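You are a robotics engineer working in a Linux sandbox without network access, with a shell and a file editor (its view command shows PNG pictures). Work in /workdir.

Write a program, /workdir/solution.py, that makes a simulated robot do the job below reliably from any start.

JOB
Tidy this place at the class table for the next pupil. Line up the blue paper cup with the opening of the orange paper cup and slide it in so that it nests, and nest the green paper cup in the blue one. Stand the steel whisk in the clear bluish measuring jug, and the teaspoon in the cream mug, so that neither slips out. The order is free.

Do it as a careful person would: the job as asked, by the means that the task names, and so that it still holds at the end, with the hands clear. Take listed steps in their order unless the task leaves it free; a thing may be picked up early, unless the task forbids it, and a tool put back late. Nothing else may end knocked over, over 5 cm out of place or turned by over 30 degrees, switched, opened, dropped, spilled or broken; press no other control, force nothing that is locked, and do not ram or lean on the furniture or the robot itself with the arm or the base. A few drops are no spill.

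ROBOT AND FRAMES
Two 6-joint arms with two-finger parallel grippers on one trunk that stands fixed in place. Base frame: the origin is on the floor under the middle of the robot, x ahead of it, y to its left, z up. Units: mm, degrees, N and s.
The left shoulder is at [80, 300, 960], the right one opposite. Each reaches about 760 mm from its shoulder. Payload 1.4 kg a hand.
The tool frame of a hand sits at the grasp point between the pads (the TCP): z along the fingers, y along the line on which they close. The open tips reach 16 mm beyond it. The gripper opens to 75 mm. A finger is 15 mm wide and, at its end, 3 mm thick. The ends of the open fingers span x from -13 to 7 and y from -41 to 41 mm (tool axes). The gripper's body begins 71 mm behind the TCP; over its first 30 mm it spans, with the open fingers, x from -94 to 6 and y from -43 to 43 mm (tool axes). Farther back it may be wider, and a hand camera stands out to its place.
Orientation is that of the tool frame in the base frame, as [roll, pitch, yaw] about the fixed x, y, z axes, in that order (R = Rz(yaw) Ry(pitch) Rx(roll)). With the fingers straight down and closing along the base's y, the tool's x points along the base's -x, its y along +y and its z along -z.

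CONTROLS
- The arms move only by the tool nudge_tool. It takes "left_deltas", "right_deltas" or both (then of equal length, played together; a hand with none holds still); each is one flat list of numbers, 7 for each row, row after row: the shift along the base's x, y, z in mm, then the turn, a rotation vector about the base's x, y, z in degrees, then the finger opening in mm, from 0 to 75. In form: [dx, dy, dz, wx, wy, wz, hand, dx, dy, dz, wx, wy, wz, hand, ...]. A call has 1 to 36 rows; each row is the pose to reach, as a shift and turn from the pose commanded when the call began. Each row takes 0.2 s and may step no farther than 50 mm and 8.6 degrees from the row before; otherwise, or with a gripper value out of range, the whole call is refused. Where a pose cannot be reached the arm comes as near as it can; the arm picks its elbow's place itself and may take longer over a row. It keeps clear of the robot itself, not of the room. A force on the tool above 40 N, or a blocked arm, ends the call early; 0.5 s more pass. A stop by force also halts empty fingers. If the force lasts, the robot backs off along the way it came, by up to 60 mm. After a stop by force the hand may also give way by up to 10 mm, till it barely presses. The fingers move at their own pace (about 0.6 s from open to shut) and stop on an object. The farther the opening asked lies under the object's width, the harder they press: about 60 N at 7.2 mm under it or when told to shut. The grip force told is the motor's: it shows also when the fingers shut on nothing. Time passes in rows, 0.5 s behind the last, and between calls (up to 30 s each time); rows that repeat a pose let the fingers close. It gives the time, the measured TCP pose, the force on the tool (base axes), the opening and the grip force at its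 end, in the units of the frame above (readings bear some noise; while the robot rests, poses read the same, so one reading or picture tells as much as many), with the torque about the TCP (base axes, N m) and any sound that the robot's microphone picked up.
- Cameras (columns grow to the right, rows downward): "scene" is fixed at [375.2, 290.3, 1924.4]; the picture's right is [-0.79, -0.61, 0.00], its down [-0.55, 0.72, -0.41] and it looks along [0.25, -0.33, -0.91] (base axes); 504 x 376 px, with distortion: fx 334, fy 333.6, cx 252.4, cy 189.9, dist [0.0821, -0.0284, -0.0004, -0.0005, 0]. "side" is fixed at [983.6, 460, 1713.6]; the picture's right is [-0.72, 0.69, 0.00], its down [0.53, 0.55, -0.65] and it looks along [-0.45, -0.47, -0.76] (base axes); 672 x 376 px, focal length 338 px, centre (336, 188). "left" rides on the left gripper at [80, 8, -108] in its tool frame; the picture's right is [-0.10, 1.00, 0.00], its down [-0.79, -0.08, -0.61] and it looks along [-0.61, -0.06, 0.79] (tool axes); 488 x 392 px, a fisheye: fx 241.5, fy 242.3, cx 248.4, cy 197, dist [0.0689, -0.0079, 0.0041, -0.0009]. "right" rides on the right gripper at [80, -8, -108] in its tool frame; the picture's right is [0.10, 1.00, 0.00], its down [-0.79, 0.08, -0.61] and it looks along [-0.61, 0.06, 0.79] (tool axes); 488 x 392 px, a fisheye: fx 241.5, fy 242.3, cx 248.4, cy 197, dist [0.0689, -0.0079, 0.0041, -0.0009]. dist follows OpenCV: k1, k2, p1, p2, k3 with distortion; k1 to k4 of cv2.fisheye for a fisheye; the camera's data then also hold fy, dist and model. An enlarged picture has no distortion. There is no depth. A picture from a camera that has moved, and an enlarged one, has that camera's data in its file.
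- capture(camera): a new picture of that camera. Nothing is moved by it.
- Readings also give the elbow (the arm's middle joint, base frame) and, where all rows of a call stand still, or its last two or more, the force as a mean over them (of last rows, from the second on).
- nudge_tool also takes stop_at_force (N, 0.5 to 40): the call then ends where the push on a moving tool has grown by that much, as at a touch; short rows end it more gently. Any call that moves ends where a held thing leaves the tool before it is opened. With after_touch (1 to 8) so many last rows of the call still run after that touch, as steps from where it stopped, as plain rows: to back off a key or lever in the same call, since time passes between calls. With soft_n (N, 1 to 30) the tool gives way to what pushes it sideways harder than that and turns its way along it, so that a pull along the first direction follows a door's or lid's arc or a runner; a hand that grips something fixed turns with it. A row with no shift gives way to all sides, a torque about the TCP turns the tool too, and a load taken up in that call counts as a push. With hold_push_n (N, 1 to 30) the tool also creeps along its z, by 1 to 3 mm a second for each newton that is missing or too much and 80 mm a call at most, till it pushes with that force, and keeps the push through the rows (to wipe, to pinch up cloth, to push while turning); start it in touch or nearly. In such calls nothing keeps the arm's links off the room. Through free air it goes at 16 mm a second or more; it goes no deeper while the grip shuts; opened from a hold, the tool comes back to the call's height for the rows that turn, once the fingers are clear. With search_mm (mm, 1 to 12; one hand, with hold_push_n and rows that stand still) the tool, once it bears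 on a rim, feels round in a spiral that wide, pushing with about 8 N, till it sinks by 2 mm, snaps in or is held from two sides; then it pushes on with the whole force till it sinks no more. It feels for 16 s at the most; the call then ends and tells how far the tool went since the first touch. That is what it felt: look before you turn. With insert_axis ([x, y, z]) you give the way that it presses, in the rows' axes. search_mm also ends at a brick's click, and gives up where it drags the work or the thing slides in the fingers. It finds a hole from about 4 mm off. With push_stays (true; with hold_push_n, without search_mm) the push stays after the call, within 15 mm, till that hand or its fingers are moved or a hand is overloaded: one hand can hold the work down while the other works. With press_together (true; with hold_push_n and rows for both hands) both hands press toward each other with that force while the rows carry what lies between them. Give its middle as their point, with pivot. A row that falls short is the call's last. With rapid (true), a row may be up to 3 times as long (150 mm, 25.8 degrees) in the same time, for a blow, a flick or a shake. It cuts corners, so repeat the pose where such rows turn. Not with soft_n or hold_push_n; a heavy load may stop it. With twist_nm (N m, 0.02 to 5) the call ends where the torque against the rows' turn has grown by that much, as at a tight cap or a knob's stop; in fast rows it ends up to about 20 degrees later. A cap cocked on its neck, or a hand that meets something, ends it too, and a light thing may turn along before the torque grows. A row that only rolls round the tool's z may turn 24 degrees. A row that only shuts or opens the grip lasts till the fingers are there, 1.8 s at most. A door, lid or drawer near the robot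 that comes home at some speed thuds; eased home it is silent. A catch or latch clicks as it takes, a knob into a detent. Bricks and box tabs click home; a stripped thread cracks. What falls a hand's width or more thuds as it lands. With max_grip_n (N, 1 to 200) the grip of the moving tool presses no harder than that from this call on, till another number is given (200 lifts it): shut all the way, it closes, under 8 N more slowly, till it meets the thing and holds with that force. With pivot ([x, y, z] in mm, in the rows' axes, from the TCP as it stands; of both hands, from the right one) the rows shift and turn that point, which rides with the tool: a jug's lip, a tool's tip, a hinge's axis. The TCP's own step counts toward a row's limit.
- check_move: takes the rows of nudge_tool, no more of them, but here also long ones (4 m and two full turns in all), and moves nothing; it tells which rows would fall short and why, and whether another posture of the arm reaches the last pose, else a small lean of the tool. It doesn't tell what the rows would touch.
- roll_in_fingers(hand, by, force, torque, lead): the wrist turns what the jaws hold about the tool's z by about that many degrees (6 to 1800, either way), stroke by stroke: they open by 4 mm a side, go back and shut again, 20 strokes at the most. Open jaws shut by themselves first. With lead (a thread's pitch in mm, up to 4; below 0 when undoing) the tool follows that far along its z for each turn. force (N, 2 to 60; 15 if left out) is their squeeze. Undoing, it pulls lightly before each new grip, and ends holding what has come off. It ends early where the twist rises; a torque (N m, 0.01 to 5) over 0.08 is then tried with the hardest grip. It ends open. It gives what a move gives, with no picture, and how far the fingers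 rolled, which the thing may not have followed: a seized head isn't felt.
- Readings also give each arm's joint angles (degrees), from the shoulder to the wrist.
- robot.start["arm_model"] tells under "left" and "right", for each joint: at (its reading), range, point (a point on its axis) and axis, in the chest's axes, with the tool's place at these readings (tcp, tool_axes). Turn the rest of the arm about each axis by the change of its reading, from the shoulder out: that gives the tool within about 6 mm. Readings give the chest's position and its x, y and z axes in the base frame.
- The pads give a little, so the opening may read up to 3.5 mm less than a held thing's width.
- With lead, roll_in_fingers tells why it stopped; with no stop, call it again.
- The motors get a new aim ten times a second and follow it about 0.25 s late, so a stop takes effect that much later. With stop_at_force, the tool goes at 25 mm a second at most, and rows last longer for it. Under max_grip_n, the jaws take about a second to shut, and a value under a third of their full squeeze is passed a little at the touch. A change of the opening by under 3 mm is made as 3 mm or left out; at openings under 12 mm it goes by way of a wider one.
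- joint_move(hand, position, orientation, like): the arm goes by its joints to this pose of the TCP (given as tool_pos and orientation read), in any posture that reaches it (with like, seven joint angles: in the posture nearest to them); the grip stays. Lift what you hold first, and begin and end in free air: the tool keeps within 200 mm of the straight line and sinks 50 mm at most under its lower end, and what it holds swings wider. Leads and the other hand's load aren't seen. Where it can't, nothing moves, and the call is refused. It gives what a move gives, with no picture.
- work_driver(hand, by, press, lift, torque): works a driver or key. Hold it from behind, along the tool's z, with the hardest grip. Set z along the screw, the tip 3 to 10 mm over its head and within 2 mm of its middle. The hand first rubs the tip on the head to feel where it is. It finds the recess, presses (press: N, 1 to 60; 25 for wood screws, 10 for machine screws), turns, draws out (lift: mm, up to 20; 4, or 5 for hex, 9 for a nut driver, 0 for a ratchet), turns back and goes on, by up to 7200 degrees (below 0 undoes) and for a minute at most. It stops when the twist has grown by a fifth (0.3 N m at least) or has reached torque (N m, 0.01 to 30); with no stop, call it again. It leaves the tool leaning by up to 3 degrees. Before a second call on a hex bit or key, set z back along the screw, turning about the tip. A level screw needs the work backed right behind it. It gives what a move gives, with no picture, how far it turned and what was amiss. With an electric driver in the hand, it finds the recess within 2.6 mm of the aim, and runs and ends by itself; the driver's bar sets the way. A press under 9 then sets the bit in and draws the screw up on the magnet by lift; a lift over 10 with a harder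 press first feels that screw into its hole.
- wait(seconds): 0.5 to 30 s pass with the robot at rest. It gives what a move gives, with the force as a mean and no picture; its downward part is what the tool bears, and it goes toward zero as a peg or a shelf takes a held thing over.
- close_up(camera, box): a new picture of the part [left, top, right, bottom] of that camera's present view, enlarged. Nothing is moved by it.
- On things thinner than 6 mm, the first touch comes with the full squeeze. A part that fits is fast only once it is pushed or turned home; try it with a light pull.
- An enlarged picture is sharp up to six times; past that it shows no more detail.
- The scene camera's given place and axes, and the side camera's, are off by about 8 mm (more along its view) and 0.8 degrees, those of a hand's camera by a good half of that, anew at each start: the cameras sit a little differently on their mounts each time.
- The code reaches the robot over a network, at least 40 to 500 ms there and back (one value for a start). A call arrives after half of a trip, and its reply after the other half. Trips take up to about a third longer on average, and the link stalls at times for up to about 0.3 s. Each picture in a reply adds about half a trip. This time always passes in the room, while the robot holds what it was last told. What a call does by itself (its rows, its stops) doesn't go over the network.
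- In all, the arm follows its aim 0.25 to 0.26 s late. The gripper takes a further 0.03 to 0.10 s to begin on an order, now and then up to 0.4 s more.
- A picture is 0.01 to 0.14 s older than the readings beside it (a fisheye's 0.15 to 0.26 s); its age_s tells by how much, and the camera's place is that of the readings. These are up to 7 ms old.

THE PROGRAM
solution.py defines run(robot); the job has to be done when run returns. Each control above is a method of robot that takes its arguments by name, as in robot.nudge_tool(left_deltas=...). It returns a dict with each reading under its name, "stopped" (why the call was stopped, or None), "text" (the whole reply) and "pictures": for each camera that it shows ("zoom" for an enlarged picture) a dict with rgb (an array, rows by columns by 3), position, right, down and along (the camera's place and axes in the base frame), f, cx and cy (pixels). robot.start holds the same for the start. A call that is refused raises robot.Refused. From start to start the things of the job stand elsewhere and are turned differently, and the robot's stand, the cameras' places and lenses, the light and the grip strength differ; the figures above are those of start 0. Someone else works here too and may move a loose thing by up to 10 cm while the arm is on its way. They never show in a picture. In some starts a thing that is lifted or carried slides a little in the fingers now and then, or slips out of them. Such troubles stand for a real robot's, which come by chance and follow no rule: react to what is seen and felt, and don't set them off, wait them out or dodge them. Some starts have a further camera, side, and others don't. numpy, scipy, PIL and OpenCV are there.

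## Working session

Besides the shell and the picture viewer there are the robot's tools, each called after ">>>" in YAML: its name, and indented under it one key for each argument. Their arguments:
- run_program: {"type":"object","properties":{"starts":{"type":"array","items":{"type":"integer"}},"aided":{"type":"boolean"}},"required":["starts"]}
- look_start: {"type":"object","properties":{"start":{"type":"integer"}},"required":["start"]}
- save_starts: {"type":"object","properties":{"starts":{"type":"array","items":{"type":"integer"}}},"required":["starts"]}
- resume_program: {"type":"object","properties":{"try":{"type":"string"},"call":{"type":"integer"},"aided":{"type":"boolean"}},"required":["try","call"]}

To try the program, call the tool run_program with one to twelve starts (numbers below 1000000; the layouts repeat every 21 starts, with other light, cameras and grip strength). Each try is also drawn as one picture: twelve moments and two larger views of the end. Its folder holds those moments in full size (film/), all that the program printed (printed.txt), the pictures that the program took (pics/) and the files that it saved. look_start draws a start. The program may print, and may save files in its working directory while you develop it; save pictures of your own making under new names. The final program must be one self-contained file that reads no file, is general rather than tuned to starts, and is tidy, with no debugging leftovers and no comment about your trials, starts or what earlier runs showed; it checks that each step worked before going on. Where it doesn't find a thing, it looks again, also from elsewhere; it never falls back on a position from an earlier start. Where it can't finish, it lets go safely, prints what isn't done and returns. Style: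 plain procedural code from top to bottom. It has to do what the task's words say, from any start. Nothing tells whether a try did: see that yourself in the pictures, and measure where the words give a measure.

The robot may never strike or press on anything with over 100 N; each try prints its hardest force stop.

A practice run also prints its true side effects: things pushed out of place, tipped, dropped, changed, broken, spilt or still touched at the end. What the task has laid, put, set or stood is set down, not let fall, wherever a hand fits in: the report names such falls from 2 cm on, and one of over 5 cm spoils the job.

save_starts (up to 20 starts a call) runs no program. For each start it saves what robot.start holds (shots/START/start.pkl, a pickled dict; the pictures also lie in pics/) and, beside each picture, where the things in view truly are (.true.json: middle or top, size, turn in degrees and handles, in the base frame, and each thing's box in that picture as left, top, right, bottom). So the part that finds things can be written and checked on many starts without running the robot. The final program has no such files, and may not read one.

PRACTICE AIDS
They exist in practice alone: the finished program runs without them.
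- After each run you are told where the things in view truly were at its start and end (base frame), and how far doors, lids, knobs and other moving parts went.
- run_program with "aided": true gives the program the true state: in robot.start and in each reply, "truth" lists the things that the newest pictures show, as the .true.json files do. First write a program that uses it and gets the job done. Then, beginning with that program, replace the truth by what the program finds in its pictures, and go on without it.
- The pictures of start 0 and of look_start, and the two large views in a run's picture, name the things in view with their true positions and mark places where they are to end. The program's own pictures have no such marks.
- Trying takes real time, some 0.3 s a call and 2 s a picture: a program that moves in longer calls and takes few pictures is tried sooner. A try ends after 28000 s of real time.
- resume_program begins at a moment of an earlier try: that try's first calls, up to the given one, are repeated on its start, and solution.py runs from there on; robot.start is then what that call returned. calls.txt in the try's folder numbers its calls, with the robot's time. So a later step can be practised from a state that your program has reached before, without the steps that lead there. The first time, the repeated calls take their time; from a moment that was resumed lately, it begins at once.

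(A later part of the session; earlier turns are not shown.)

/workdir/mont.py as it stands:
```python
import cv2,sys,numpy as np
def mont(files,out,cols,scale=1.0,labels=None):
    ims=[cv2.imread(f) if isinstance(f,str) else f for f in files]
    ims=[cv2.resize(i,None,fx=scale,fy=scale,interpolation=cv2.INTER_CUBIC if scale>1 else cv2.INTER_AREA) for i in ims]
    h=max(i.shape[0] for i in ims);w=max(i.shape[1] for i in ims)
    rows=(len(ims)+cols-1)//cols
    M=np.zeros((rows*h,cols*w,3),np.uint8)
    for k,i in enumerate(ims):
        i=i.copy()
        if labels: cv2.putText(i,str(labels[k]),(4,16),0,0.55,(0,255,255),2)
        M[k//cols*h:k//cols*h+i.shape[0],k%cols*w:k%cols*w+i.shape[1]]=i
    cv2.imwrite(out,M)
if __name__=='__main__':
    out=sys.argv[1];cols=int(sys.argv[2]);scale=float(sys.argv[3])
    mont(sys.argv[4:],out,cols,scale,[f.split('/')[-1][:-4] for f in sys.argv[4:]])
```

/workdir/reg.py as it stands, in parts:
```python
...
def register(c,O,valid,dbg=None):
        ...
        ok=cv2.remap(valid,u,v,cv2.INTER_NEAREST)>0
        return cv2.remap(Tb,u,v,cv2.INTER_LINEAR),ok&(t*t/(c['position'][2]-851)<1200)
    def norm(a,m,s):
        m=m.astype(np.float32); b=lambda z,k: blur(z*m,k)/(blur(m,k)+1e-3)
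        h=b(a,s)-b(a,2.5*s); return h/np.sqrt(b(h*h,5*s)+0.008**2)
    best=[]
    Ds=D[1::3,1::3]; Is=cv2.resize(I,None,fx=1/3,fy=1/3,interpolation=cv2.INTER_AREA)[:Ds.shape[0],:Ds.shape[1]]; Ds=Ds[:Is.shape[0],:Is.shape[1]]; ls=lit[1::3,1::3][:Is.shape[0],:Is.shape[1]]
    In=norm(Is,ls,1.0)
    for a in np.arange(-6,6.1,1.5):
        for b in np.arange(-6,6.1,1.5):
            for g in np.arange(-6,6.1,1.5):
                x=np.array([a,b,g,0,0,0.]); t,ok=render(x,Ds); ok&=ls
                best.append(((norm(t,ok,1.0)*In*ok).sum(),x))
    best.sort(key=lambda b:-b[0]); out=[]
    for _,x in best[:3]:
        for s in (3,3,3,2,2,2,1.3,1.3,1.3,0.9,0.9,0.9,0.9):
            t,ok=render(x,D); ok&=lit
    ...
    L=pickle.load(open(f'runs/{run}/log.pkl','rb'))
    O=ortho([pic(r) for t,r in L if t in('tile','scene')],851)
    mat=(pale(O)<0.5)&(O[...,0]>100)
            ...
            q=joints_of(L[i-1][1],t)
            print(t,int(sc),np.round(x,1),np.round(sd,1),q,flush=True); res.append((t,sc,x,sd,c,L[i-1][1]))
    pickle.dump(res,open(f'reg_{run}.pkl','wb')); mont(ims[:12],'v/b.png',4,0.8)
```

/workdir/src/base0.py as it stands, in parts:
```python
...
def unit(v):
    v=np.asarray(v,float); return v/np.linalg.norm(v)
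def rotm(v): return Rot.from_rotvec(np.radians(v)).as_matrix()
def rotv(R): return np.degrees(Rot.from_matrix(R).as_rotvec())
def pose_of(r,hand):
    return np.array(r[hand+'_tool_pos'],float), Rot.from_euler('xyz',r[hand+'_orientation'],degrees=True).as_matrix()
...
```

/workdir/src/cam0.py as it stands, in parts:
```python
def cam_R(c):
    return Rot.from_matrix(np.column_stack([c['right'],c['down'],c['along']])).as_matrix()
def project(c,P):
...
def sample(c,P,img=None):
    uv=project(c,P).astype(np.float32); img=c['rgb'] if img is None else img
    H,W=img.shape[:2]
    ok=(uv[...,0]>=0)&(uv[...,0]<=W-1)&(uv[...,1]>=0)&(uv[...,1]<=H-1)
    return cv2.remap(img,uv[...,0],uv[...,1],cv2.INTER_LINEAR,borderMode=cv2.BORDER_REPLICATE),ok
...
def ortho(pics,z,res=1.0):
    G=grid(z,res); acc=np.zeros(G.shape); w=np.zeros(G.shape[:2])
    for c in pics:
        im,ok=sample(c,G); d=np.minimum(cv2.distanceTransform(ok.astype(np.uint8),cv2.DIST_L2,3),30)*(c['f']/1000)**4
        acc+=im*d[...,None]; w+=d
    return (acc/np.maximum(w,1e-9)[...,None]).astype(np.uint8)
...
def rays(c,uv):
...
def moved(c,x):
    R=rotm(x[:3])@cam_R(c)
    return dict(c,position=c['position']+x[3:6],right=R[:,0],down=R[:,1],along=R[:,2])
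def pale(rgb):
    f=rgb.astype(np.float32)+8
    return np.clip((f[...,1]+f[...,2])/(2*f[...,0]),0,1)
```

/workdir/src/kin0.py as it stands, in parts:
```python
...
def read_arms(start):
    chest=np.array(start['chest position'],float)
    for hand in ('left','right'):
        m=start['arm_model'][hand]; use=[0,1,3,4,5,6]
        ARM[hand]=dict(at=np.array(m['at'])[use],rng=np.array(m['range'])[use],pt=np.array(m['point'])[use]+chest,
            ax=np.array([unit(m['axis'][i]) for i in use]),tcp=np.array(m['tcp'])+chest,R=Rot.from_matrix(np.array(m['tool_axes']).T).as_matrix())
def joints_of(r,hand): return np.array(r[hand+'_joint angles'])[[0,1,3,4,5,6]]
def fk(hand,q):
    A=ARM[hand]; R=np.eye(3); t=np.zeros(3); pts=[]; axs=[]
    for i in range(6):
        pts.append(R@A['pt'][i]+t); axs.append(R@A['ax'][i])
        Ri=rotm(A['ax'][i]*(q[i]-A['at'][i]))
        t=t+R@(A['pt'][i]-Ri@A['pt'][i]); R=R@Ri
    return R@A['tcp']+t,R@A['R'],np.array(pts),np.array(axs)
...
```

View /workdir/v/b.png

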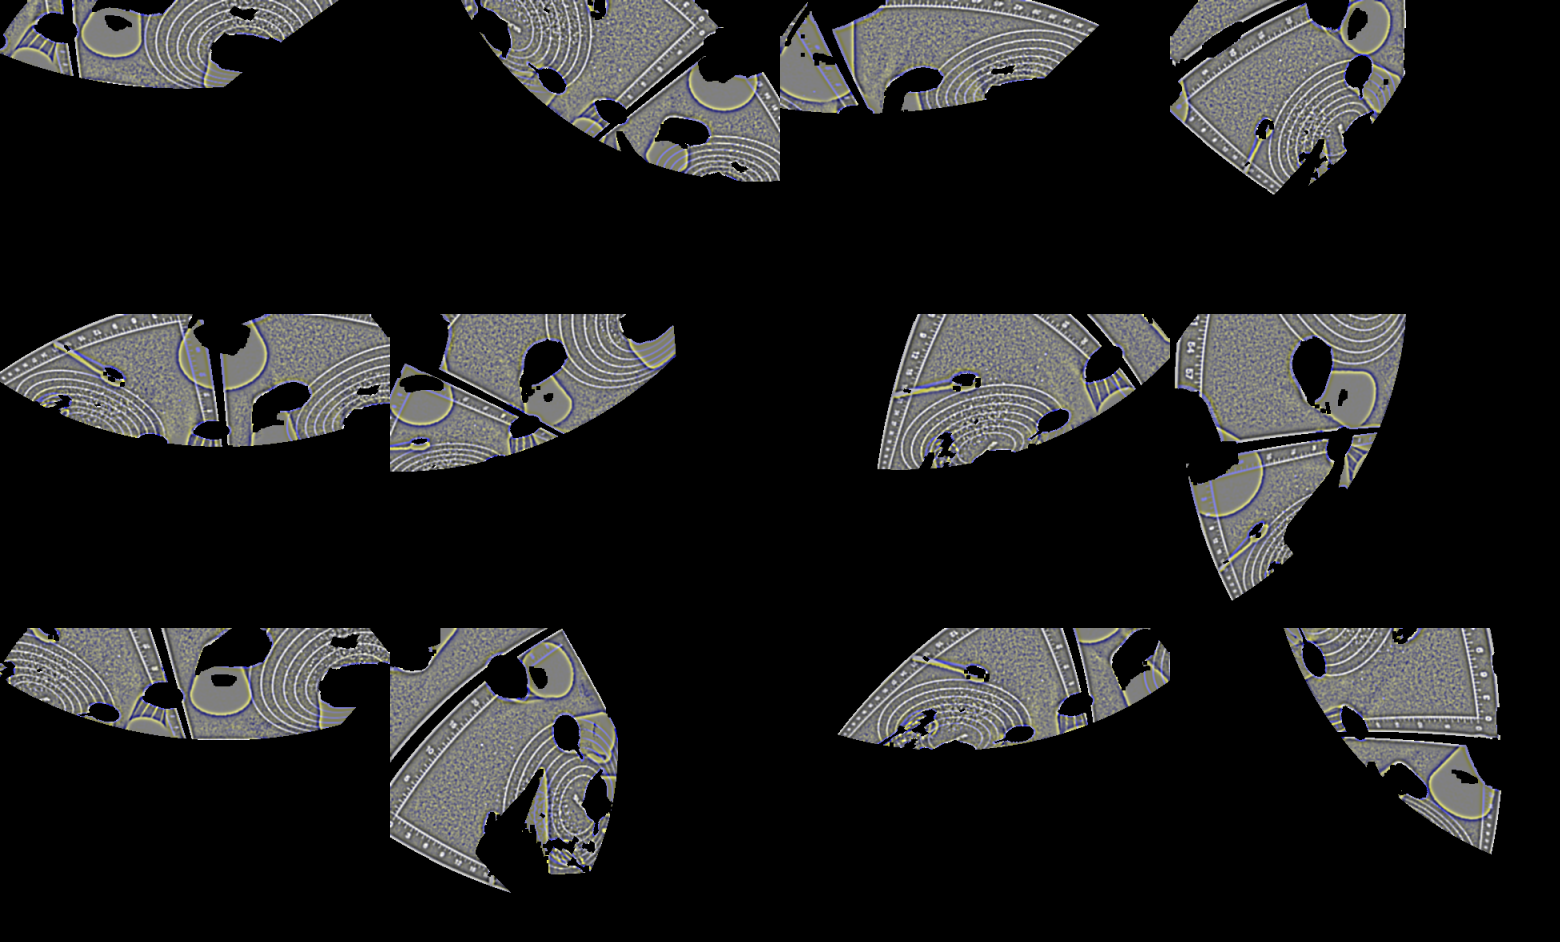

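```bash
cd /workdir; python3 reg.py 005_start7 | cut -c1-110 > /tmp/r7.txt; cat > fit.py <<'E'
for f in ('base0','kin0','cam0'): exec(open(f'src/{f}.py').read())
import sys
from scipy.optimize import least_squares
np.set_printoptions(suppress=True,linewidth=200)
def torques(hand,q):
    p,R,pts,axs=fk(hand,q)
    masses=[(1.3,(pts[1]+pts[2])/2,1),(0.9,(pts[2]+pts[3])/2,2),(0.45,(pts[3]+pts[4])/2,3),(0.4,pts[5],4),(0.6,p+R@[-40,0,-95],5)]
    t=np.zeros(6)
    for m,c,j in masses:
        for i in range(j+1): t[i]+=axs[i]@np.cross((c-pts[i])/1000,[0,0,-9.81*m])
    return t
for run in sys.argv[1:]:
    L=pickle.load(open(f'runs/{run}/log.pkl','rb')); read_arms(L[0][1]); sc=L[0][1]['pictures']['scene']
    res=[r for r in pickle.load(open(f'reg_{run}.pkl','rb')) if r[1]>5000]
    obs=[]
    for hand,s,x,sd,c,r in res:
        c2=moved(c,x); uv=np.stack(np.meshgrid(np.arange(20,480,40),np.arange(10,390,30)),-1).reshape(-1,2)
        D=rays(c2,uv); t=(851-c2['position'][2])/np.minimum(D[:,2],-.01); P=c2['position']+D*t[:,None]
        ok=(t*t/(c['position'][2]-851)<1000)&(P[:,0]>400)&(P[:,0]<900)
        q=joints_of(r,hand); p,R=pose_of(r,hand)
        obs.append((hand,c,q,uv[ok],project(sc,P[ok]),torques(hand,q),x))
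    def cam(hand,c,q,tq,v,mode):
        o=v[6:30] if hand=='left' else v[30:54]
        dq=o[:6]+o[12:18]*tq*(mode>0)+o[18:24]*np.tanh(tq/0.05)*(mode>1)
        p0,R0,_,_=fk(hand,q); p1,R1,_,_=fk(hand,q+dq)
        Rc=R1@rotm(o[6:9])@R0.T@cam_R(c); pc=p1+R1@(R0.T@(c['position']-p0)+o[9:12])
        return dict(c,position=pc,right=Rc[:,0],down=Rc[:,1],along=Rc[:,2]),p1-p0,rotv(R1@R0.T)
    sig=np.array([.6]*3+[7]*3+([2]*6+[.4]*3+[3]*3+[.1,.1,.2,.5,1,2]+[.5]*6)*2)
    def resid(v,mode,detail=False):
        out=[]; s2=moved(sc,v[:6])
        for hand,c,q,uv,suv,tq,x in obs:
            D=rays(s2,suv); P=s2['position']+D*((851-s2['position'][2])/D[:,2])[:,None]
            c2,dp,dw=cam(hand,c,q,tq,v,mode)
            e=(project(c2,P)-uv).ravel()
            if detail:
                y=least_squares(lambda y:(project(moved(c2,y),P)-uv).ravel(),np.zeros(6)).x
                print(hand,'rms %.1f'%np.sqrt((e**2).mean()),'resid',np.round(y,1),'tcp',np.round(dp,1),np.round(dw,1))
            out.append(e/np.sqrt(len(e)/8)/0.7)
        return np.concatenate(out+[v/sig])
    for mode in (0,1,2):
        f=least_squares(resid,np.zeros(54),args=(mode,),x_scale=sig); v=f.x
        print(run,'mode',mode,'cost',f.cost,'scene',np.round(v[:6],2))
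        for o in (v[6:30],v[30:]): print('  off',np.round(o[:6],2),'mount',np.round(o[6:12],1),'sag',np.round(o[12:18],2),'lash',np.round(o[18:],2))
    resid(v,2,True)
E
python3 fit.py 005_start2 005_start7
```

```text
005_start2 mode 0 cost 104.89579905564817 scene [  0.04   0.26  -0.26   1.82 -11.29  -9.44]
  off [ 0.47  0.03 -0.01 -2.57  0.42  1.51] mount [-0.8 -0.2  0.1  3.4 -3.6 -9.4] sag [ 0. -0.  0.  0. -0. -0.] lash [-0.  0. -0.  0. -0. -0.]
  off [-0.46  0.17 -0.11 -1.3   0.12 -0.59] mount [ 0.1 -0.3  0.1 10.3 -2.7  1.6] sag [0. 0. 0. 0. 0. 0.] lash [0. 0. 0. 0. 0. 0.]
005_start2 mode 1 cost 93.56398315139606 scene [-0.03  0.27 -0.18  2.97 -8.58 -8.47]
  off [ 0.35 -1.52  0.1  -2.53  0.42  1.43] mount [-0.8 -0.1  0.1  2.8 -3.6 -6.1] sag [ 0.    0.09  0.1  -0.1   1.4   0.26] lash [-0.  0.  0. -0.  0. -0.]
  off [-0.4   0.43 -1.33 -1.01  0.09 -0.59] mount [ 0.1 -0.3  0.  10.3 -2.5  3. ] sag [-0.   -0.02  0.13  0.1   0.25 -1.48] lash [0. 0. 0. 0. 0. 0.]
005_start2 mode 2 cost 90.78578786309198 scene [-0.03  0.27 -0.19  2.85 -8.52 -8.71]
  off [ 0.34 -1.51  0.12 -2.39  0.41  1.42] mount [-0.8 -0.1  0.1  2.9 -3.6 -5.9] sag [-0.    0.1   0.1  -0.09  1.06  0.08] lash [ 0.   -0.09  0.01 -0.15  0.05  0.11]
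  off [-0.42  0.36 -1.06 -1.    0.07 -0.58] mount [ 0.1 -0.2  0.   9.5 -2.2  2.6] sag [ 0.   -0.01  0.11  0.08  0.7  -0.53] lash [-0.    0.02 -0.07 -0.06 -0.07 -0.6 ]
left rms 0.5 resid [-0.2 -0.2 -0.  -1.5  2.7 -0.2] tcp [ 7.4 -2.4  7.8] [-0.4 -3.2  0.9]
left rms 0.4 resid [ 0.2 -0.4  0.1 -1.2 -0.7 -1.9] tcp [ 6.2 -4.1  7.6] [-1.2 -2.5  1.1]
left rms 0.3 resid [-0.1 -0.2 -0.  -0.7  1.  -0.7] tcp [ 6.3 -2.3  7.3] [-0.6 -3.5  0.9]
left rms 0.4 resid [ 0.1 -0.3  0.2 -2.9  0.1 -0.1] tcp [ 4.7 -3.5  8.2] [-1.2 -2.1  1.1]
left rms 0.7 resid [ 0.1 -0.2 -0.1 -1.1 -1.1 -1.1] tcp [ 6.4 -3.8  6.1] [-1.  -2.7  1.1]
left rms 0.4 resid [-0.2 -0.4 -0.1 -1.6  0.9 -1.2] tcp [ 5.9 -2.2  7.6] [-0.4 -2.9  1. ]
left rms 0.3 resid [ 0.1 -0.5  0.2 -2.  -1.5 -1.6] tcp [ 5.4 -5.5  5.1] [-1.3 -2.1  1.2]
left rms 0.5 resid [ 0.1 -0.3 -0.1 -1.2 -1.3 -0.3] tcp [ 2.8 -3.8  7.4] [-1.8 -3.   0.7]
left rms 0.4 resid [-0.1 -0.4 -0.1 -2.2  0.5 -1.6] tcp [ 7.6 -2.6  6.6] [-0.4 -2.5  1.1]
left rms 0.6 resid [ 0.3 -0.4  0.1 -2.2 -1.4 -0.4] tcp [ 0.9 -3.5  8.7] [-2.4 -2.1  0.7]
left rms 0.4 resid [ 0.3 -0.4  0.2 -2.  -2.  -2.2] tcp [ 4.8 -6.1  6.4] [-1.9 -2.2  1.1]
left rms 0.8 resid [ 0.3 -0.1 -0.1 -1.9 -2.1 -1.2] tcp [ 4.5 -4.2 10.2] [-2.  -2.7  0.8]
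left rms 0.4 resid [ 0.3 -0.5  0.3 -2.8 -2.5 -2.6] tcp [ 4.1 -6.5  5.5] [-1.9 -1.9  1.1]
left rms 0.3 resid [-0.2 -0.1 -0.1 -0.7  1.7  0.6] tcp [ 6.6 -1.   8.6] [-0.2 -2.9  1.1]
right rms 0.3 resid [-0.1 -0.1  0.1 -0.3 -0.3  0.4] tcp [ 6.5 -2.5  3.3] [-0.1 -1.4 -0. ]
right rms 0.4 resid [-0.  -0.1  0.1 -0.6 -0.7  0. ] tcp [ 6.7 -1.2  2.5] [ 0.2 -1.4  0. ]
right rms 0.4 resid [ 0.2  0.3 -0.2  1.1 -0.7  0.6] tcp [ 5.2 -4.1  4.2] [-0.4 -1.4  0. ]
right rms 0.4 resid [-0.3 -0.   0.1  0.5  0.9 -0.1] tcp [ 6.8 -1.8  3.2] [ 0.2 -1.4 -0. ]
right rms 1.0 resid [-0.3 -0.6  0.5 -3.3  1.3 -2.4] tcp [ 5.7 -1.9  4. ] [ 0.2 -1.2 -0.2]
right rms 0.7 resid [ 0.2 -0.  -0.1  0.5 -1.6  0.2] tcp [ 6.1 -3.5  2.9] [-0.3 -1.3  0. ]
right rms 0.8 resid [-0.3 -0.1  0.2 -1.1  0.8 -1. ] tcp [6.6 0.6 3.5] [ 0.4 -1.2 -0. ]
right rms 0.4 resid [-0.3 -0.   0.  -0.6  1.9  0.7] tcp [ 7.  -1.5  2.8] [ 0.1 -1.4  0.2]
right rms 0.9 resid [ 0.3 -0.   0.3  0.1 -1.2 -0.5] tcp [ 6.2 -3.6  1.9] [-0.3 -1.3  0.1]
right rms 0.4 resid [ 0.  -0.1 -0.2 -0.5 -0.2  0.1] tcp [ 5.7 -0.2  3.3] [ 0.1 -0.9  0.1]
right rms 1.5 resid [ 0.   0.  -0.9 -0.9  2.5  2.6] tcp [ 4.  -4.9  3.2] [-0.6 -1.2 -0.3]
005_start7 mode 0 cost 139.04524424019877 scene [-0.58  0.65 -2.92 -2.83  5.32 -4.36]
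  off [ 2.67 -0.16  0.58 -1.33 -0.09 -1.69] mount [ 0.2 -0.1 -0.1  1.9  6.  -4.6] sag [ 0. -0.  0.  0. -0. -0.] lash [-0.  0. -0.  0. -0. -0.]
  off [-2.48  1.22 -0.63  7.46 -0.12  0.24] mount [-0.   0.2  0.2 -0.7 -4.   0.9] sag [0. 0. 0. 0. 0. 0.] lash [0. 0. 0. 0. 0. 0.]
005_start7 mode 1 cost 114.80663626291079 scene [-0.64  0.67 -2.91 -2.66  7.63 -4.72]
  off [ 2.56 -2.25  1.65 -1.37 -0.12 -1.83] mount [ 0.2  0.  -0.1  0.9  5.9 -1.7] sag [-0.    0.13  0.03 -0.41  1.51  0.43] lash [-0.  0.  0. -0. -0.  0.]
  off [-2.39  0.33  0.64  6.88 -0.14  0.33] mount [ 0.   0.2  0.2 -1.1 -3.9  1.5] sag [-0.    0.05 -0.12  0.24  0.06  0.23] lash [0. 0. 0. 0. 0. 0.]
005_start7 mode 2 cost 113.43033602411217 scene [-0.66  0.68 -2.91 -2.54  7.95 -4.68]
  off [ 2.55 -2.18  1.59 -1.31 -0.14 -1.84] mount [ 0.2 -0.  -0.1  1.   5.9 -1.6] sag [ 0.    0.13  0.03 -0.38  1.24  0.13] lash [ 0.   -0.14  0.1  -0.08  0.04  0.17]
  off [-2.38  0.39  0.57  6.49 -0.13  0.34] mount [ 0.   0.2  0.2 -1.  -3.8  1.1] sag [ 0.    0.05 -0.11  0.18  0.48  0.07] lash [-0.    0.02  0.04  0.41 -0.09  0.07]
left rms 0.7 resid [-0.4 -0.2  0.  -0.2  3.8 -0.7] tcp [  2.6 -20.1   2.5] [ 0.9 -0.6 -4.1]
left rms 0.5 resid [-0.  -0.4  0.  -2.   0.9 -2.4] tcp [ -9.1 -17.1   1.6] [ 0.5 -1.5 -4.2]
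left rms 0.5 resid [-0.3 -0.1 -0.2  0.1  2.7 -0.2] tcp [ -0.  -14.9   1.6] [ 0.8 -1.1 -4.1]
left rms 0.6 resid [ 0.1 -0.4  0.2 -3.3  0.7  1.2] tcp [ -5.5 -23.3   3.5] [ 0.6 -1.7 -3.9]
left rms 0.9 resid [-0.1 -0.3 -0.3 -1.2  0.2 -1.9] tcp [ -5.8 -15.5   1.2] [ 0.5 -1.5 -4.2]
left rms 0.4 resid [-0.5 -0.4 -0.2 -1.1  3.4 -2.3] tcp [  2.4 -18.8   3. ] [ 1.  -1.2 -4.1]
left rms 0.4 resid [ 0.  -0.5  0.  -2.4 -0.6 -1.6] tcp [ -8.7 -17.2   1.1] [ 0.  -1.4 -4.2]
left rms 0.5 resid [ 0.1 -0.2 -0.1 -1.  -0.9  0.2] tcp [ -3.5 -19.6   2.8] [ 0.6 -0.9 -4. ]
left rms 0.5 resid [-0.4 -0.5 -0.3 -1.4  3.  -2.5] tcp [  0.2 -20.1   1.8] [ 0.9 -1.2 -4.1]
left rms 0.5 resid [ 0.3 -0.3  0.2 -2.  -1.3  0.6] tcp [-10.9 -23.    3.4] [ 0.6 -1.2 -3.9]
left rms 0.6 resid [ 0.2 -0.5  0.1 -2.4 -0.5 -2.1] tcp [ -9.5 -15.2   2. ] [ 0.  -1.4 -4.2]
left rms 0.8 resid [ 0.2 -0.2 -0.2 -2.2 -1.  -1.2] tcp [-11.9 -16.6   1.9] [ 0.4 -1.2 -4.2]
left rms 0.4 resid [ 0.2 -0.5  0.1 -3.  -1.4 -1.7] tcp [-11.4 -14.5   1.4] [-0.2 -1.4 -4.2]
left rms 0.4 resid [-0.6 -0.2 -0.1 -0.7  3.6  0.3] tcp [ -3.4 -20.4   1.5] [ 1.  -1.2 -4.2]
right rms 0.7 resid [ 0.1 -0.2 -0.2 -2.  -0.8  0.7] tcp [-18.4 -23.9 -20.4] [-1.6  7.8 -2.5]
right rms 0.7 resid [ 0.2 -0.2 -0.1 -0.9 -2.5 -0.2] tcp [-19.4 -23.2 -12.7] [-2.4  7.5 -2.6]
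right rms 0.5 resid [ 0.1 -0.   0.1 -0.  -0.4 -1.2] tcp [-23.4 -17.6 -16. ] [-0.2  7.9 -2.6]
right rms 0.4 resid [ 0.4 -0.6 -0.1 -2.9 -1.3 -2.5] tcp [-20.9 -24.3 -27.1] [-0.3  8.  -2.5]
right rms 0.9 resid [ 0.2 -0.4  0.  -3.3 -1.9 -0.5] tcp [-14.7 -29.2 -20.5] [-3.   7.5 -2.6]
right rms 0.8 resid [ 0.3 -0.2  0.4 -1.6 -1.5  0.1] tcp [ -9.3 -26.5 -27.1] [-2.7  7.4 -2.5]
right rms 0.9 resid [ 0.3 -0.3 -0.1 -0.1 -1.6 -0.7] tcp [-25.6 -21.1 -17.9] [-0.4  7.9 -2.6]
right rms 0.4 resid [ 0.2 -0.1  0.  -1.4 -2.  -0.1] tcp [ -7.6 -30.5 -19.5] [-5.   6.  -2.6]
right rms 0.8 resid [ 0.1 -0.4  0.4 -1.7 -0.5 -0.2] tcp [-22.7 -25.1 -14.4] [-2.   7.6 -2.7]
right rms 0.7 resid [ 0.2  0.   0.3  0.6 -0.8 -0.8] tcp [-29.2 -13.2  -8.9] [ 0.6  7.8 -2.7]
right rms 0.4 resid [ 0.1  0.   0.   0.9 -0.4 -1. ] tcp [-27.4 -12.5 -18.1] [ 2.3  7.7 -2.6]
right rms 0.8 resid [ 0.2  0.1 -0.1  2.2 -2.2 -1.6] tcp [-17.  -15.3 -22. ] [ 2.2  7.7 -2.5]
```

```bash
cd /workdir; cat > truecam.py <<'E'
from scipy.optimize import least_squares
def true_scene(L):
    st=L[0][1]; pics=[pic(r) for t,r in L if t in('tile',)]; sc=st['pictures']['scene']
    th=st['truth']['things'] if isinstance(st['truth'],dict) else st['truth']
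    mats=[np.array(t['corners']) for t in th if t['name']=='baking mat']
    x=np.zeros(6)
    for rng in (30,8,3):
        obs=[]
        for c in pics:
            I=pale(c['rgb'])
            for m in mats:
                cen=m.mean(0)
                for a,b in zip(m,np.roll(m,1,0)):
                    n=unit((a+b)/2-cen); P=a+(b-a)*np.linspace(.03,.97,40)[:,None]
                    s=np.arange(-rng,rng+.01,.25); G=P[:,None]+n*s[None,:,None]
                    v,ok=sample(moved(c,x),G,I)
                    for k in range(len(P)):
                        if not ok[k].all(): continue
                        u=v[k]; 
                        best=None
                        for j in range(6,len(s)-8):
                            if u[j]<0.6<=u[j+1] and u[max(0,j-16):j-3].max()<0.55 and u[j+5:j+40].min()>0.7:
                                if best is None or abs(s[j])<abs(best): best=s[j]+.25*(0.6-u[j])/(u[j+1]-u[j])
                        if best is not None: obs.append((rays(moved(c,x),project(moved(c,x),P[k]+n*best))@rotm(x[:3]),P[k],n))
        D=np.array([o[0] for o in obs]); P=np.array([o[1] for o in obs]); N=np.array([o[2] for o in obs])
        def f(v):
            d=D@rotm(v[:3]).T; o=sc['position']+v[3:6]; Q=o+d*((851-o[2])/d[:,2])[:,None]
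            return np.r_[((Q-P)*N).sum(1)-v[6],v[:3]/3,v[3:6]/30]
        r=least_squares(f,np.r_[x,0],loss='cauchy',f_scale=rng/10); x=r.x[:6]
    print('true scene',np.round(r.x,2),len(obs),np.median(np.abs(r.fun)))
    return x
E
python3 - <<'E'
s=open('reg.py').read()
s=s.replace("    O=ortho([pic(r) for t,r in L if t in('tile','scene')],851)","    exec(open('truecam.py').read()); xs=true_scene(L); O=ortho([moved(pic(r),xs) for t,r in L if t in('tile','scene')],851)")
s=s.replace("np.arange(-6,6.1,1.5)","np.arange(-7.5,7.6,1.5)")
s=s.replace("print(t,int(sc),np.round(x,1),np.round(sd,1),q,flush=True);","p,R=pose_of(L[i-1][1],t); dp=x[3:]+(rotm(x[:3])-np.eye(3))@(p-c['position']); print(t,int(sc),'rot',np.round(x[:3],1),'tcp',np.round(dp,1),'tool',np.round(x[:3]@R,1),np.round(dp@R,1),q.round(),flush=True);")
open('reg.py','w').write(s)
E
python3 reg.py 005_start2 > /tmp/a.txt & python3 reg.py 005_start7 > /tmp/b.txt; wait; cat /tmp/a.txt /tmp/b.txt | tr -s ' '
```

```text
true scene [ 0.18 0.06 0.05 -9.58 -8.42 -12.13 0.06] 248 0.10315673811670933
left 7470 rot [-0. -3.2 1.6] tcp [-8.1 -2.3 10.1] tool [ 0.2 -2.8 -2.2] [ -0.1 1.9 -13. ] [ -5. 26. 46. 71. 105. 20.]
left 12075 rot [-0.3 -2.4 1.7] tcp [-6.6 -4.5 11. ] tool [ 1.2 -2.5 -1.1] [ 4.5 -5.2 -11.7] [18. 21. 56. 70. 88. 54.]
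left 9487 rot [-0. -3.6 1.6] tcp [-8.1 -4.3 9.2] tool [-0.4 -3.1 -2.3] [ 1. -0.1 -13. ] [ -2. -8. 104. 46. 107. 9.]
left 11131 rot [-1.5 -3.2 1.7] tcp [-10.6 4.1 9.3] tool [-3.8 -0. -0.8] [ -1.5 -3.3 -14.2] [ 18. 35. 38. 67. 79. -79.]
left 13713 rot [-0.2 -3.1 1.6] tcp [-8.5 -4.7 8.9] tool [-0.7 -3.2 -1.1] [ 3. -6.4 -11.1] [13. 11. 78. 61. 89. 9.]
left 7847 rot [-0. -3.7 1.6] tcp [-11. -0.8 9.6] tool [-2.6 -2.6 -1.5] [ 2.7 -1.7 -14.3] [ -3. 18. 59. 67. 91. -34.]
left 12216 rot [-0.9 -3.3 1.9] tcp [-9. -2.1 6.6] tool [-3. -2.4 -1. ] [-0.3 -8. -8.1] [ 29. 30. 54. 71. 83. -28.]
left 10532 rot [-1.4 -4. 0.9] tcp [-13.7 -2.7 8.7] tool [-3.4 -1.4 -2.4] [ 1.5 -2.5 -16.2] [ 18. 7. 96. 33. 114. -58.]
left 12907 rot [ 0.2 -3. 1.7] tcp [-9.2 -2. 9.3] tool [-1. -3.2 -0.9] [ 2.8 -3.4 -12.5] [ 0. 37. 33. 77. 84. 2.]
left 12163 rot [-2.3 -3.2 0.8] tcp [-13.9 2.4 9.7] tool [-3.5 0.7 -1.8] [ -0.5 -1. -17.1] [ 31. 22. 81. 26. 106. -95.]
left 9843 rot [-1. -3.1 1.9] tcp [-10.1 -5. 7.3] tool [-1.6 -3.1 -1.3] [ 1.7 -9.5 -9.4] [33. 24. 48. 78. 91. 1.]
left 9328 rot [-1.4 -2.1 1.2] tcp [-8. -7.1 14.3] tool [ 2. -0.4 -1.8] [ 5.5 -5.2 -16.1] [ 26. 2. 101. 39. 107. 92.]
left 10162 rot [-1.4 -3.1 2. ] tcp [-10.3 -3.9 5.7] tool [-2.6 -2.6 -1.2] [ -0.8 -10.1 -7.2] [ 39. 25. 58. 70. 88. -18.]
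left 10164 rot [-0.3 -2.2 1.3] tcp [-4.4 -0.7 14.4] tool [ 2.2 -0.4 -1.4] [ -0. -3.9 -14.6] [-4. 12. 83. 53. 91. 89.]
right 10737 rot [-0.1 -1.7 0.2] tcp [-3.1 -4.3 -5.3] tool [ 0.7 -1.3 -0.8] [ 7.3 -1.5 0.5] [ 15. 22. 58. 58. 76. -16.]
right 16594 rot [ 0.1 -1.6 0.3] tcp [-7.1 -0.6 -5.3] tool [-0.2 -1.5 -0.5] [ 8.7 -1.1 1.4] [21. 19. 53. 80. 88. 20.]
right 12753 rot [-0.2 -1.6 0.3] tcp [-2.7 -4.4 -5.3] tool [ 0.6 -1.1 -1. ] [ 7.1 -2.1 0.9] [ 5. 10. 84. 50. 68. -25.]
right 10991 rot [-0.2 -1.2 0.1] tcp [ 0.2 -8.7 -1.6] tool [ 0.9 -0.7 -0.4] [ 7.6 -4.4 -0.4] [ 6. 33. 52. 47. 84. -49.]
right 12255 rot [ 0. -1.6 0.3] tcp [-1.9 -3.2 -5.8] tool [ 0.7 -1.1 -0.9] [ 6.6 -0.5 2. ] [ 26. 35. 46. 58. 80. -18.]
right 22738 rot [-0.2 -1.7 0.5] tcp [-6.3 11.8 -1.3] tool [-1.6 -0. -0.9] [13. -3.5 -0.5] [23. 17. 76. 42. 92. 98.]
right 2726 rot [-1. -2.7 2.3] tcp [-19.1 0.6 -12.3] tool [-1.8 -2.9 -1.6] [21.2 -7.8 -2.9] [ 3. 8. 81. 52. 108. 22.]
right 15822 rot [-0.1 -1.4 0.1] tcp [-4.4 -6.3 -4.4] tool [ 0.5 -1.4 -0.2] [ 7.9 -4. 0.8] [ 7. 23. 69. 52. 92. -14.]
right 7847 rot [ 0.2 -1.4 0.4] tcp [-2.7 -2.2 -6. ] tool [ 0.5 -1.2 -0.8] [6.4 1.3 2.1] [43. 13. 77. 48. 92. -9.]
right 18332 rot [-0. -1.5 0.4] tcp [ 3.1 -4.9 -1.6] tool [ 1.4 -0.2 -0.7] [ 5.2 -2.6 1.5] [ 18. 22. 66. 68. 85. -69.]
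right 16781 rot [-0. -1.6 0.6] tcp [-6.1 -4.4 -5.4] tool [ 0.2 -1.5 -0.6] [ 8.5 -2.7 2.6] [ -2. 19. 63. 77. 87. -14.]
right 15708 rot [ 0.2 -1.2 0.3] tcp [-1. -6.7 0.3] tool [ 0.9 -0.8 0.1] [ 6.2 -2.6 -0.1] [ 31. 0. 101. 43. 116. -38.]
right 2793 rot [-1.6 -0.7 2.4] tcp [-16.9 -1.8 -0.5] tool [-0.4 -0. -2.9] [ 12.9 2.4 -10.8] [-13. 23. 67. 52. 68. -18.]
right 7676 rot [-0.7 -1.2 -1.3] tcp [-7.1 8.6 0.3] tool [-0.7 -1.7 -0.1] [10.6 -1.1 -3.1] [-13. 14. 82. 34. 63. 65.]
true scene [ 0.08 0.33 -0.35 7.86 12.95 -9.64 0.49] 177 0.115640425097701
left 10341 rot [ 0.4 -1. -1.6] tcp [-6. 5.7 3.8] tool [ 1.1 -1.1 1.1] [-0.6 7.9 -4.6] [ -5. 26. 46. 71. 105. 20.]
left 14340 rot [ 0.5 -1.9 -1.4] tcp [-6.2 2.6 -1.2] tool [ 1.2 -1.1 1.8] [ 3.5 5.3 -2.5] [18. 21. 57. 70. 88. 53.]
left 11364 rot [ 0.4 -1.1 -1.6] tcp [-5.6 4.4 4.1] tool [ 0.9 -1.4 1.1] [ 0.9 6.5 -5. ] [ -2. -7. 103. 46. 107. 9.]
left 7425 rot [ 0.8 -1.8 -1.1] tcp [ 3.2 -1.8 8.9] tool [-1.2 0.1 1.9] [-3.2 8. -4.4] [ 18. 34. 42. 65. 79. -79.]
left 16718 rot [ 0.3 -1.7 -1.8] tcp [-2.7 3.3 1.1] tool [ 0.5 -1.4 1.9] [ 2. 2.9 -2.6] [14. 11. 79. 61. 88. 10.]
left 11692 rot [ 0.5 -1.4 -1.6] tcp [-0.4 5.2 6.6] tool [-0.3 -1.5 1.5] [-0.1 6.6 -5.2] [ -3. 18. 58. 68. 91. -34.]
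left 7442 rot [ 0.1 -1.8 -1.5] tcp [3.5 0.7 1.2] tool [-0.8 -1. 1.9] [-1.6 3.4 -0.2] [ 29. 30. 55. 70. 83. -28.]
left 15832 rot [ 0.6 -0.9 -1.4] tcp [-0.5 -1.4 9.2] tool [-0.9 -1. 1.2] [-2.2 6.1 -6.7] [ 18. 8. 96. 32. 114. -58.]
left 13829 rot [ 0.6 -1.6 -1.6] tcp [-1.7 5.7 2.3] tool [ 0.4 -1.4 1.9] [ 0.1 5.4 -3.5] [ 0. 36. 34. 77. 84. 2.]
left 10401 rot [ 1.1 -1.2 -1. ] tcp [-0.5 -6.2 9.2] tool [-0.9 0.4 1.7] [-3.6 9.1 -5.2] [ 31. 23. 79. 28. 105. -95.]
left 8830 rot [ 0.3 -1.7 -1.4] tcp [0.8 2.2 1.1] tool [-0.3 -1.4 1.8] [-0.2 2.3 -1.2] [32. 24. 50. 77. 91. 1.]
left 9444 rot [ 0.6 -1.5 -1.6] tcp [-10.1 -3.2 -1.4] tool [1.6 0.1 1.6] [ 5.5 7.2 -5.6] [ 26. 2. 102. 39. 107. 92.]
left 7342 rot [ 0. -1.7 -1.4] tcp [ 3.1 -0. 0.9] tool [-0.7 -1.1 1.8] [-1.8 2.6 0.2] [ 40. 24. 59. 70. 88. -18.]
left 14745 rot [ 0.7 -1.6 -1.5] tcp [-9.2 -2.5 -0.3] tool [1.7 0.3 1.6] [ 2. 8. -4.7] [-5. 12. 83. 54. 91. 88.]
right 11283 rot [-1.6 7.8 -0.3] tcp [ 4.5 -9.9 -21.7] tool [-2.3 7.2 2.4] [ 16.8 -10.2 14.3] [ 15. 22. 59. 57. 76. -16.]
right 2359 rot [-1.3 4.4 -3.3] tcp [-25.5 -18.6 -19.2] tool [2.7 3.7 3.3] [ 31. -20.1 2.2] [21. 19. 54. 79. 88. 20.]
right 12357 rot [-0.2 8. 0. ] tcp [ 4.3 -3.3 -20. ] tool [-3.4 6.6 3.2] [12. -5.7 15.9] [ 5. 9. 85. 50. 68. -25.]
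right 10207 rot [-0.1 7.4 -0.3] tcp [ 5. -3.2 -28.2] tool [-5.6 4.7 1.5] [16.7 9.4 21.4] [ 6. 33. 52. 46. 84. -48.]
right 13638 rot [-2.9 7.2 -0.1] tcp [ 3.1 -14.8 -21.9] tool [-2.6 7.1 1.7] [ 21. -11.2 12. ] [ 25. 36. 45. 60. 80. -18.]
right 16464 rot [-2.1 7.1 0.5] tcp [ 4.2 -10.5 -32.1] tool [ 7.4 -0.1 -0.2] [-13. -21.5 23. ] [23. 18. 74. 43. 94. 98.]
right 10977 rot [0.6 7.7 0.2] tcp [ 2.9 -5.2 -22.4] tool [ 1.9 7.2 -1.8] [11.5 -3.9 19.8] [ 4. 8. 82. 52. 108. 22.]
right 16658 rot [-0.2 7.7 -0.3] tcp [ 3.3 -6.9 -20.3] tool [-2.2 7.4 0.4] [11.3 -4. 18.1] [ 6. 23. 68. 52. 92. -14.]
right 8065 rot [-4.9 6. -0.1] tcp [ 10.3 -21.7 -20.1] tool [-1.5 7.6 0.1] [ 22. -19.4 11.3] [43. 13. 77. 48. 93. -9.]
right 15422 rot [-2.2 7.1 0. ] tcp [ 2.2 -7.2 -16.4] tool [-7. 2.4 0.7] [10.7 3.2 14.2] [ 18. 22. 66. 68. 85. -70.]
right 11217 rot [0.7 7.9 0.1] tcp [ 1.8 -1.6 -14.4] tool [-2.4 7.5 0.5] [ 4. -1.3 14. ] [ -2. 18. 63. 78. 87. -14.]
right 2824 rot [3.9 2. 3.6] tcp [ -2.8 20.7 -17.2] tool [-4.2 -3.9 -0.3] [-13.3 22. 8.3] [ 31. 1. 102. 42. 116. -38.]
right 1599 rot [-9.4 5.1 -1.5] tcp [-1. -3.1 -6.3] tool [ 7.2 7.2 -3.6] [ 5.3 -3.3 3.2] [-13. 24. 65. 54. 68. -18.]
right 17493 rot [2.7 7.8 0.1] tcp [ 10.5 1.3 -30.7] tool [6.1 3.5 4.3] [ -1.6 -19.3 26.1] [-13. 14. 84. 33. 63. 66.]
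```

```bash
cd /workdir; python3 - <<'E'
s=open('fit.py').read()
s=s.replace("sig=np.array([.6]*3+[7]*3+([2]*6+[.4]*3+[3]*3+[.1,.1,.2,.5,1,2]+[.5]*6)*2)","sig=np.array([.05]*3+[.5]*3+([4]*6+[.6]*3+[5]*3+[.1,.3,.5,1,2,2]+[.5]*6)*2)")
s=s.replace("for mode in (0,1,2)","for mode in (0,1,2)")
open('fit.py','w').write(s)
E
python3 fit.py 005_start2 005_start7 | tr -s ' '
```

```text
005_start2 mode 0 cost 133.65472748643055 scene [-0.11 -0.2 -0.09 1.22 -0.37 0. ]
 off [ 0.42 -0.01 0.18 -2.43 0.5 1.68] mount [ -0.9 -0.3 0.1 3.6 -4.1 -10. ] sag [ 0. 0. 0. 0. -0. 0.] lash [ 0. -0. -0. 0. 0. -0.]
 off [-0.17 0.29 -0.21 -1.15 0.09 -0.52] mount [ 0.1 -0.4 0. 10.6 -2.5 2. ] sag [0. 0. 0. 0. 0. 0.] lash [0. 0. 0. 0. 0. 0.]
005_start2 mode 1 cost 120.75525632339159 scene [-0.09 -0.21 -0.08 1.24 -0.23 -0.11]
 off [ 0.38 -2.2 2.02 -3.14 0.48 1.6 ] mount [-0.9 -0.1 0.1 2.6 -4.4 -6.5] sag [ 0. 0.12 -0.09 0.27 1.36 0.38] lash [ 0. 0. -0. 0. -0. 0.]
 off [-0.18 -0.33 -0.72 -1.21 0.03 -0.53] mount [ 0.1 -0.3 0. 10.2 -2.3 4.8] sag [ 0. 0.03 0.1 0.34 0.68 -1.79] lash [0. 0. 0. 0. 0. 0.]
005_start2 mode 2 cost 117.14269896735452 scene [-0.09 -0.21 -0.08 1.22 -0.2 -0.15]
 off [ 0.35 -2.21 1.89 -3.07 0.47 1.58] mount [-0.9 -0.2 0.1 2.8 -4.4 -6.4] sag [-0. 0.12 -0.08 0.28 1.88 0.14] lash [ 0. -0.03 0.03 -0.05 -0.06 0.17]
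 off [-0.2 -0.42 -0.39 -1.29 0.01 -0.53] mount [ 0.2 -0.2 0. 9.2 -2. 4.5] sag [-0. 0.04 0.07 0.34 1.17 -0.61] lash [ 0. -0.01 -0.01 -0.02 -0.07 -0.7 ]
left rms 0.9 resid [-0.3 -0.5 -0.1 -4.2 4.2 -1.2] tcp [ 5.9 -2.5 6.4] [-0.4 -3. 1. ]
left rms 0.5 resid [ 0.1 -0.6 0.1 -2.1 -0.6 -3. ] tcp [ 4.7 -3.7 6.2] [-1.2 -2.3 1.2]
left rms 0.3 resid [-0.1 -0.1 -0. -0.8 1.2 0.1] tcp [ 4.1 -2.4 5.7] [-0.6 -3.5 1. ]
left rms 0.5 resid [ 0.1 -0.5 0.3 -4. 0.1 -0.3] tcp [ 3.3 -3.1 6.6] [-1.2 -1.8 1.2]
left rms 0.8 resid [ 0. -0.3 -0.1 -1.2 -1.2 -1.4] tcp [ 4.5 -3.4 4.8] [-1. -2.6 1.2]
left rms 0.4 resid [-0.1 -0.3 -0. -2.1 0.7 -0.3] tcp [ 4.1 -2.2 6.1] [-0.5 -2.7 1.2]
left rms 0.3 resid [ 0.1 -0.5 0.2 -2.3 -1.9 -2.1] tcp [ 4. -4.9 3.9] [-1.3 -1.9 1.3]
left rms 0.5 resid [ 0.3 -0.1 0.1 -0.8 -2.4 0.7] tcp [ 0.5 -3.1 6.1] [-1.9 -3. 0.8]
left rms 0.4 resid [-0.1 -0.7 -0.1 -4.2 1.3 -2.1] tcp [ 6.5 -2.7 5.2] [-0.5 -2.2 1.2]
left rms 0.6 resid [ 0.5 -0.5 0.2 -2.6 -2.6 0. ] tcp [-1. -2.3 7.5] [-2.4 -2. 0.9]
left rms 0.3 resid [ 0.1 -0.5 0.2 -2.2 -2.3 -2.9] tcp [ 3.6 -5.3 5.1] [-1.8 -2. 1.2]
left rms 0.9 resid [ 0.4 -0.3 -0.1 -1.8 -2.8 -2.2] tcp [ 2.5 -3. 8.9] [-2.1 -2.7 1. ]
left rms 0.5 resid [ 0.2 -0.5 0.3 -2.5 -3.1 -3. ] tcp [ 2.8 -5.5 4.3] [-1.9 -1.8 1.3]
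left rms 0.5 resid [-0.1 -0.4 0. -2.5 1.4 -0.8] tcp [ 4.6 -1.1 7.4] [-0.3 -2.8 1.2]
right rms 0.4 resid [-0.1 -0.2 0. -0.7 -0.2 0. ] tcp [ 3.9 -1.2 3.4] [-0. -1.3 0.2]
right rms 0.4 resid [-0.1 -0.1 0.1 -0. -0.5 -0.5] tcp [ 4.2 -0.3 2.9] [ 0.2 -1.3 0.2]
right rms 0.4 resid [-0. 0. 0.2 0.5 -0.1 0.5] tcp [ 4.1 -1.8 3.2] [-0.3 -1.4 0.1]
right rms 0.4 resid [ 0.1 0.2 -0.3 -0.4 -0.4 1. ] tcp [ 3.3 -2. 3.7] [-0.4 -1.1 0.3]
right rms 0.5 resid [-0.3 -0.2 0.1 -0.3 0.6 -0.3] tcp [ 4.3 -0.5 3. ] [ 0.2 -1.2 0.2]
right rms 1.1 resid [-0.3 -0.8 0.6 -4. 1.2 -3.3] tcp [ 2.8 -0.8 4. ] [ 0.2 -1.1 -0. ]
right rms 0.6 resid [ 0.1 -0. -0.2 0.1 -0.8 0.3] tcp [ 4. -1.7 3. ] [-0.2 -1.2 0.3]
right rms 0.7 resid [-0.3 -0.2 0.1 -0.6 1. -1.1] tcp [3.7 0.6 3.6] [ 0.5 -1.1 0.2]
right rms 0.4 resid [-0.4 -0.1 -0.1 -0.7 2.3 0.5] tcp [ 4.9 -0.3 3.1] [ 0.1 -1.3 0.4]
right rms 1.0 resid [ 0.3 0.1 0.2 0.5 -0.3 -0.7] tcp [ 4.5 -1.9 2.3] [-0.3 -1.3 0.3]
right rms 0.5 resid [-0.2 -0. -0.3 -0.1 1.7 0.6] tcp [3.3 0.5 3.3] [ 0.2 -0.9 0.4]
right rms 1.7 resid [-0. -0.2 -1. -2. 3.2 1.5] tcp [ 1.9 -2.6 3.2] [-0.5 -1.1 -0.2]
005_start7 mode 0 cost 676.3603355839537 scene [-0.32 0.52 -0.76 -2.55 0.1 1.73]
 off [ 1.41 -0.92 1.39 -0.88 0.25 -1.24] mount [ 0.1 -0.3 -0. 2.6 6. -4.5] sag [-0. -0. -0. 0. 0. -0.] lash [-0. -0. -0. -0. 0. 0.]
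 off [-0.98 2.08 -1.29 6.38 -0.3 0.3 ] mount [-0.3 0.8 0. -3.9 -6.3 1.2] sag [0. 0. 0. 0. 0. 0.] lash [0. 0. 0. 0. 0. 0.]
005_start7 mode 1 cost 618.9911482157022 scene [-0.29 0.51 -0.71 -2.52 0.35 1.55]
 off [ 1.25 -3.61 5.81 -2.35 0.1 -1.39] mount [ 0. -0.1 -0. 1.2 5.4 -4.2] sag [-0. 0.16 -0.39 -0.02 0.27 0.09] lash [ 0. -0. -0. 0. -0. -0.]
 off [-1.02 2.05 -3.44 6.64 -0.38 0.24] mount [-0.4 0.8 0. -3.8 -6. 10. ] sag [ 0. -0.05 0.18 1.47 2.52 -0.92] lash [0. 0. 0. 0. 0. 0.]
005_start7 mode 2 cost 617.5446646800369 scene [-0.28 0.51 -0.71 -2.53 0.36 1.52]
 off [ 1.24 -3.57 5.66 -2.29 0.1 -1.4 ] mount [ 0. -0.1 -0. 1.2 5.4 -4.1] sag [-0. 0.16 -0.38 -0.01 0.88 0.05] lash [-0. -0.06 0.09 -0.04 -0.06 0.04]
 off [-1.04 2.03 -3.23 6.48 -0.41 0.23] mount [-0.3 0.9 0. -4.2 -5.7 9.7] sag [ 0. -0.05 0.16 1.48 3.05 -0.33] lash [-0. 0.03 -0.05 0.1 -0.08 -0.37]
left rms 1.4 resid [-0.6 -0.4 -0.1 -3.9 6.8 0.4] tcp [-2.4 -9. 0.2] [ 0.9 -0.4 -2.3]
left rms 0.4 resid [-0.1 -0.6 0.1 -2.7 0.7 -2.3] tcp [-8.3 -6.4 -0.9] [ 0.5 -1.2 -2.4]
left rms 1.1 resid [-0.6 0.2 -0.2 -1.1 4.9 3. ] tcp [-6.1 -6.3 -1.8] [ 0.9 -1.2 -2.3]
left rms 0.9 resid [ 0.2 -0.6 0.5 -5. 0.3 1.4] tcp [ -4.9 -10.1 1.3] [ 0.6 -1.2 -2.2]
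left rms 1.0 resid [-0.2 -0.2 -0.2 -1.5 -0. -1. ] tcp [-7.6 -5.4 -1.5] [ 0.5 -1.4 -2.4]
left rms 0.8 resid [-0.6 -0.5 -0.1 -3.2 5.4 -1.4] tcp [-2.9 -8.4 0.3] [ 1. -0.9 -2.3]
left rms 0.8 resid [-0. -0.6 0.2 -3.3 -2.1 -2.8] tcp [-6.9 -6. -0.7] [ 0.1 -1.1 -2.5]
left rms 0.5 resid [ 0. 0.1 -0. -0.2 -0.7 1.3] tcp [-7.7 -6.7 0.8] [ 0.6 -1. -2.1]
left rms 1.1 resid [-0.3 -0.8 -0.1 -4.5 4.4 -2.7] tcp [-2.2 -9. -0.2] [ 0.8 -0.7 -2.4]
left rms 0.6 resid [ 0.5 -0.1 0.3 -1. -3.9 0.4] tcp [-9.8 -7.7 2.2] [ 0.6 -1.1 -2. ]
left rms 0.7 resid [-0. -0.6 0.1 -3.3 -2.4 -2.7] tcp [-7.1 -4.6 -0.5] [ 0.2 -1.1 -2.4]
left rms 1.6 resid [ 0.1 -0. -0.3 -1.8 -2.6 -0.2] tcp [-11.5 -4.5 -0.6] [ 0.3 -1.3 -2.2]
left rms 1.4 resid [ 0.1 -0.5 0.3 -3.6 -4.4 -2.7] tcp [-8. -3.8 -0.7] [-0. -1.2 -2.4]
left rms 1.3 resid [-0.5 -0.3 -0.1 -2.4 5.4 0.6] tcp [-7.5 -9.8 -0.9] [ 0.9 -1.1 -2.4]
right rms 1.0 resid [ 0.3 -0.2 -0.1 -0.1 -2.7 -0.5] tcp [-18.4 -12.9 -14.1] [-1.6 7.2 -1.1]
right rms 1.1 resid [ 0.6 -0.1 0.3 0.3 -1.5 -2.5] tcp [-19.1 -8.6 -9.9] [-0.4 7.3 -1.2]
right rms 1.4 resid [ 0.8 -0.7 0.1 -1.4 -0.3 -5.6] tcp [-19.4 -10.9 -20.3] [-0.4 7.4 -0.9]
right rms 1.9 resid [ 0.2 -0.2 0.1 -0.9 -4.7 -1. ] tcp [-17.2 -17.3 -13.6] [-2.7 6.6 -1.1]
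right rms 1.3 resid [-0.5 0.3 0.2 1.2 0.4 0.7] tcp [-11.5 -13.7 -20.6] [-2.4 7.1 -1. ]
right rms 2.5 resid [-0.3 -0.2 0.1 2.8 5.1 -2.8] tcp [-20.6 -6.3 -11.9] [ 0.3 7.3 -0.8]
right rms 1.2 resid [ 0.1 -0.3 -0.1 0.9 1. -1.3] tcp [-21.3 -9.3 -11.5] [-0.2 7.1 -1. ]
right rms 3.6 resid [ 0.2 -0.5 0. -0.3 -8.1 -0.4] tcp [-11.2 -19.1 -13.5] [-4.6 5.8 -0.9]
right rms 1.1 resid [ 0.4 0.3 0.6 1.6 -3.8 0.3] tcp [-18.9 -13.1 -7.9] [-1.6 6.5 -1.1]
right rms 1.8 resid [-0. 0.4 0.5 3.5 1.9 0.7] tcp [-22.4 -4.6 -3.2] [ 0.7 6.6 -1.1]
right rms 1.5 resid [ 0.1 0.6 0. 4.2 1.7 -1.2] tcp [-12.6 -5.8 -16.2] [ 2. 7.4 -1.3]
```

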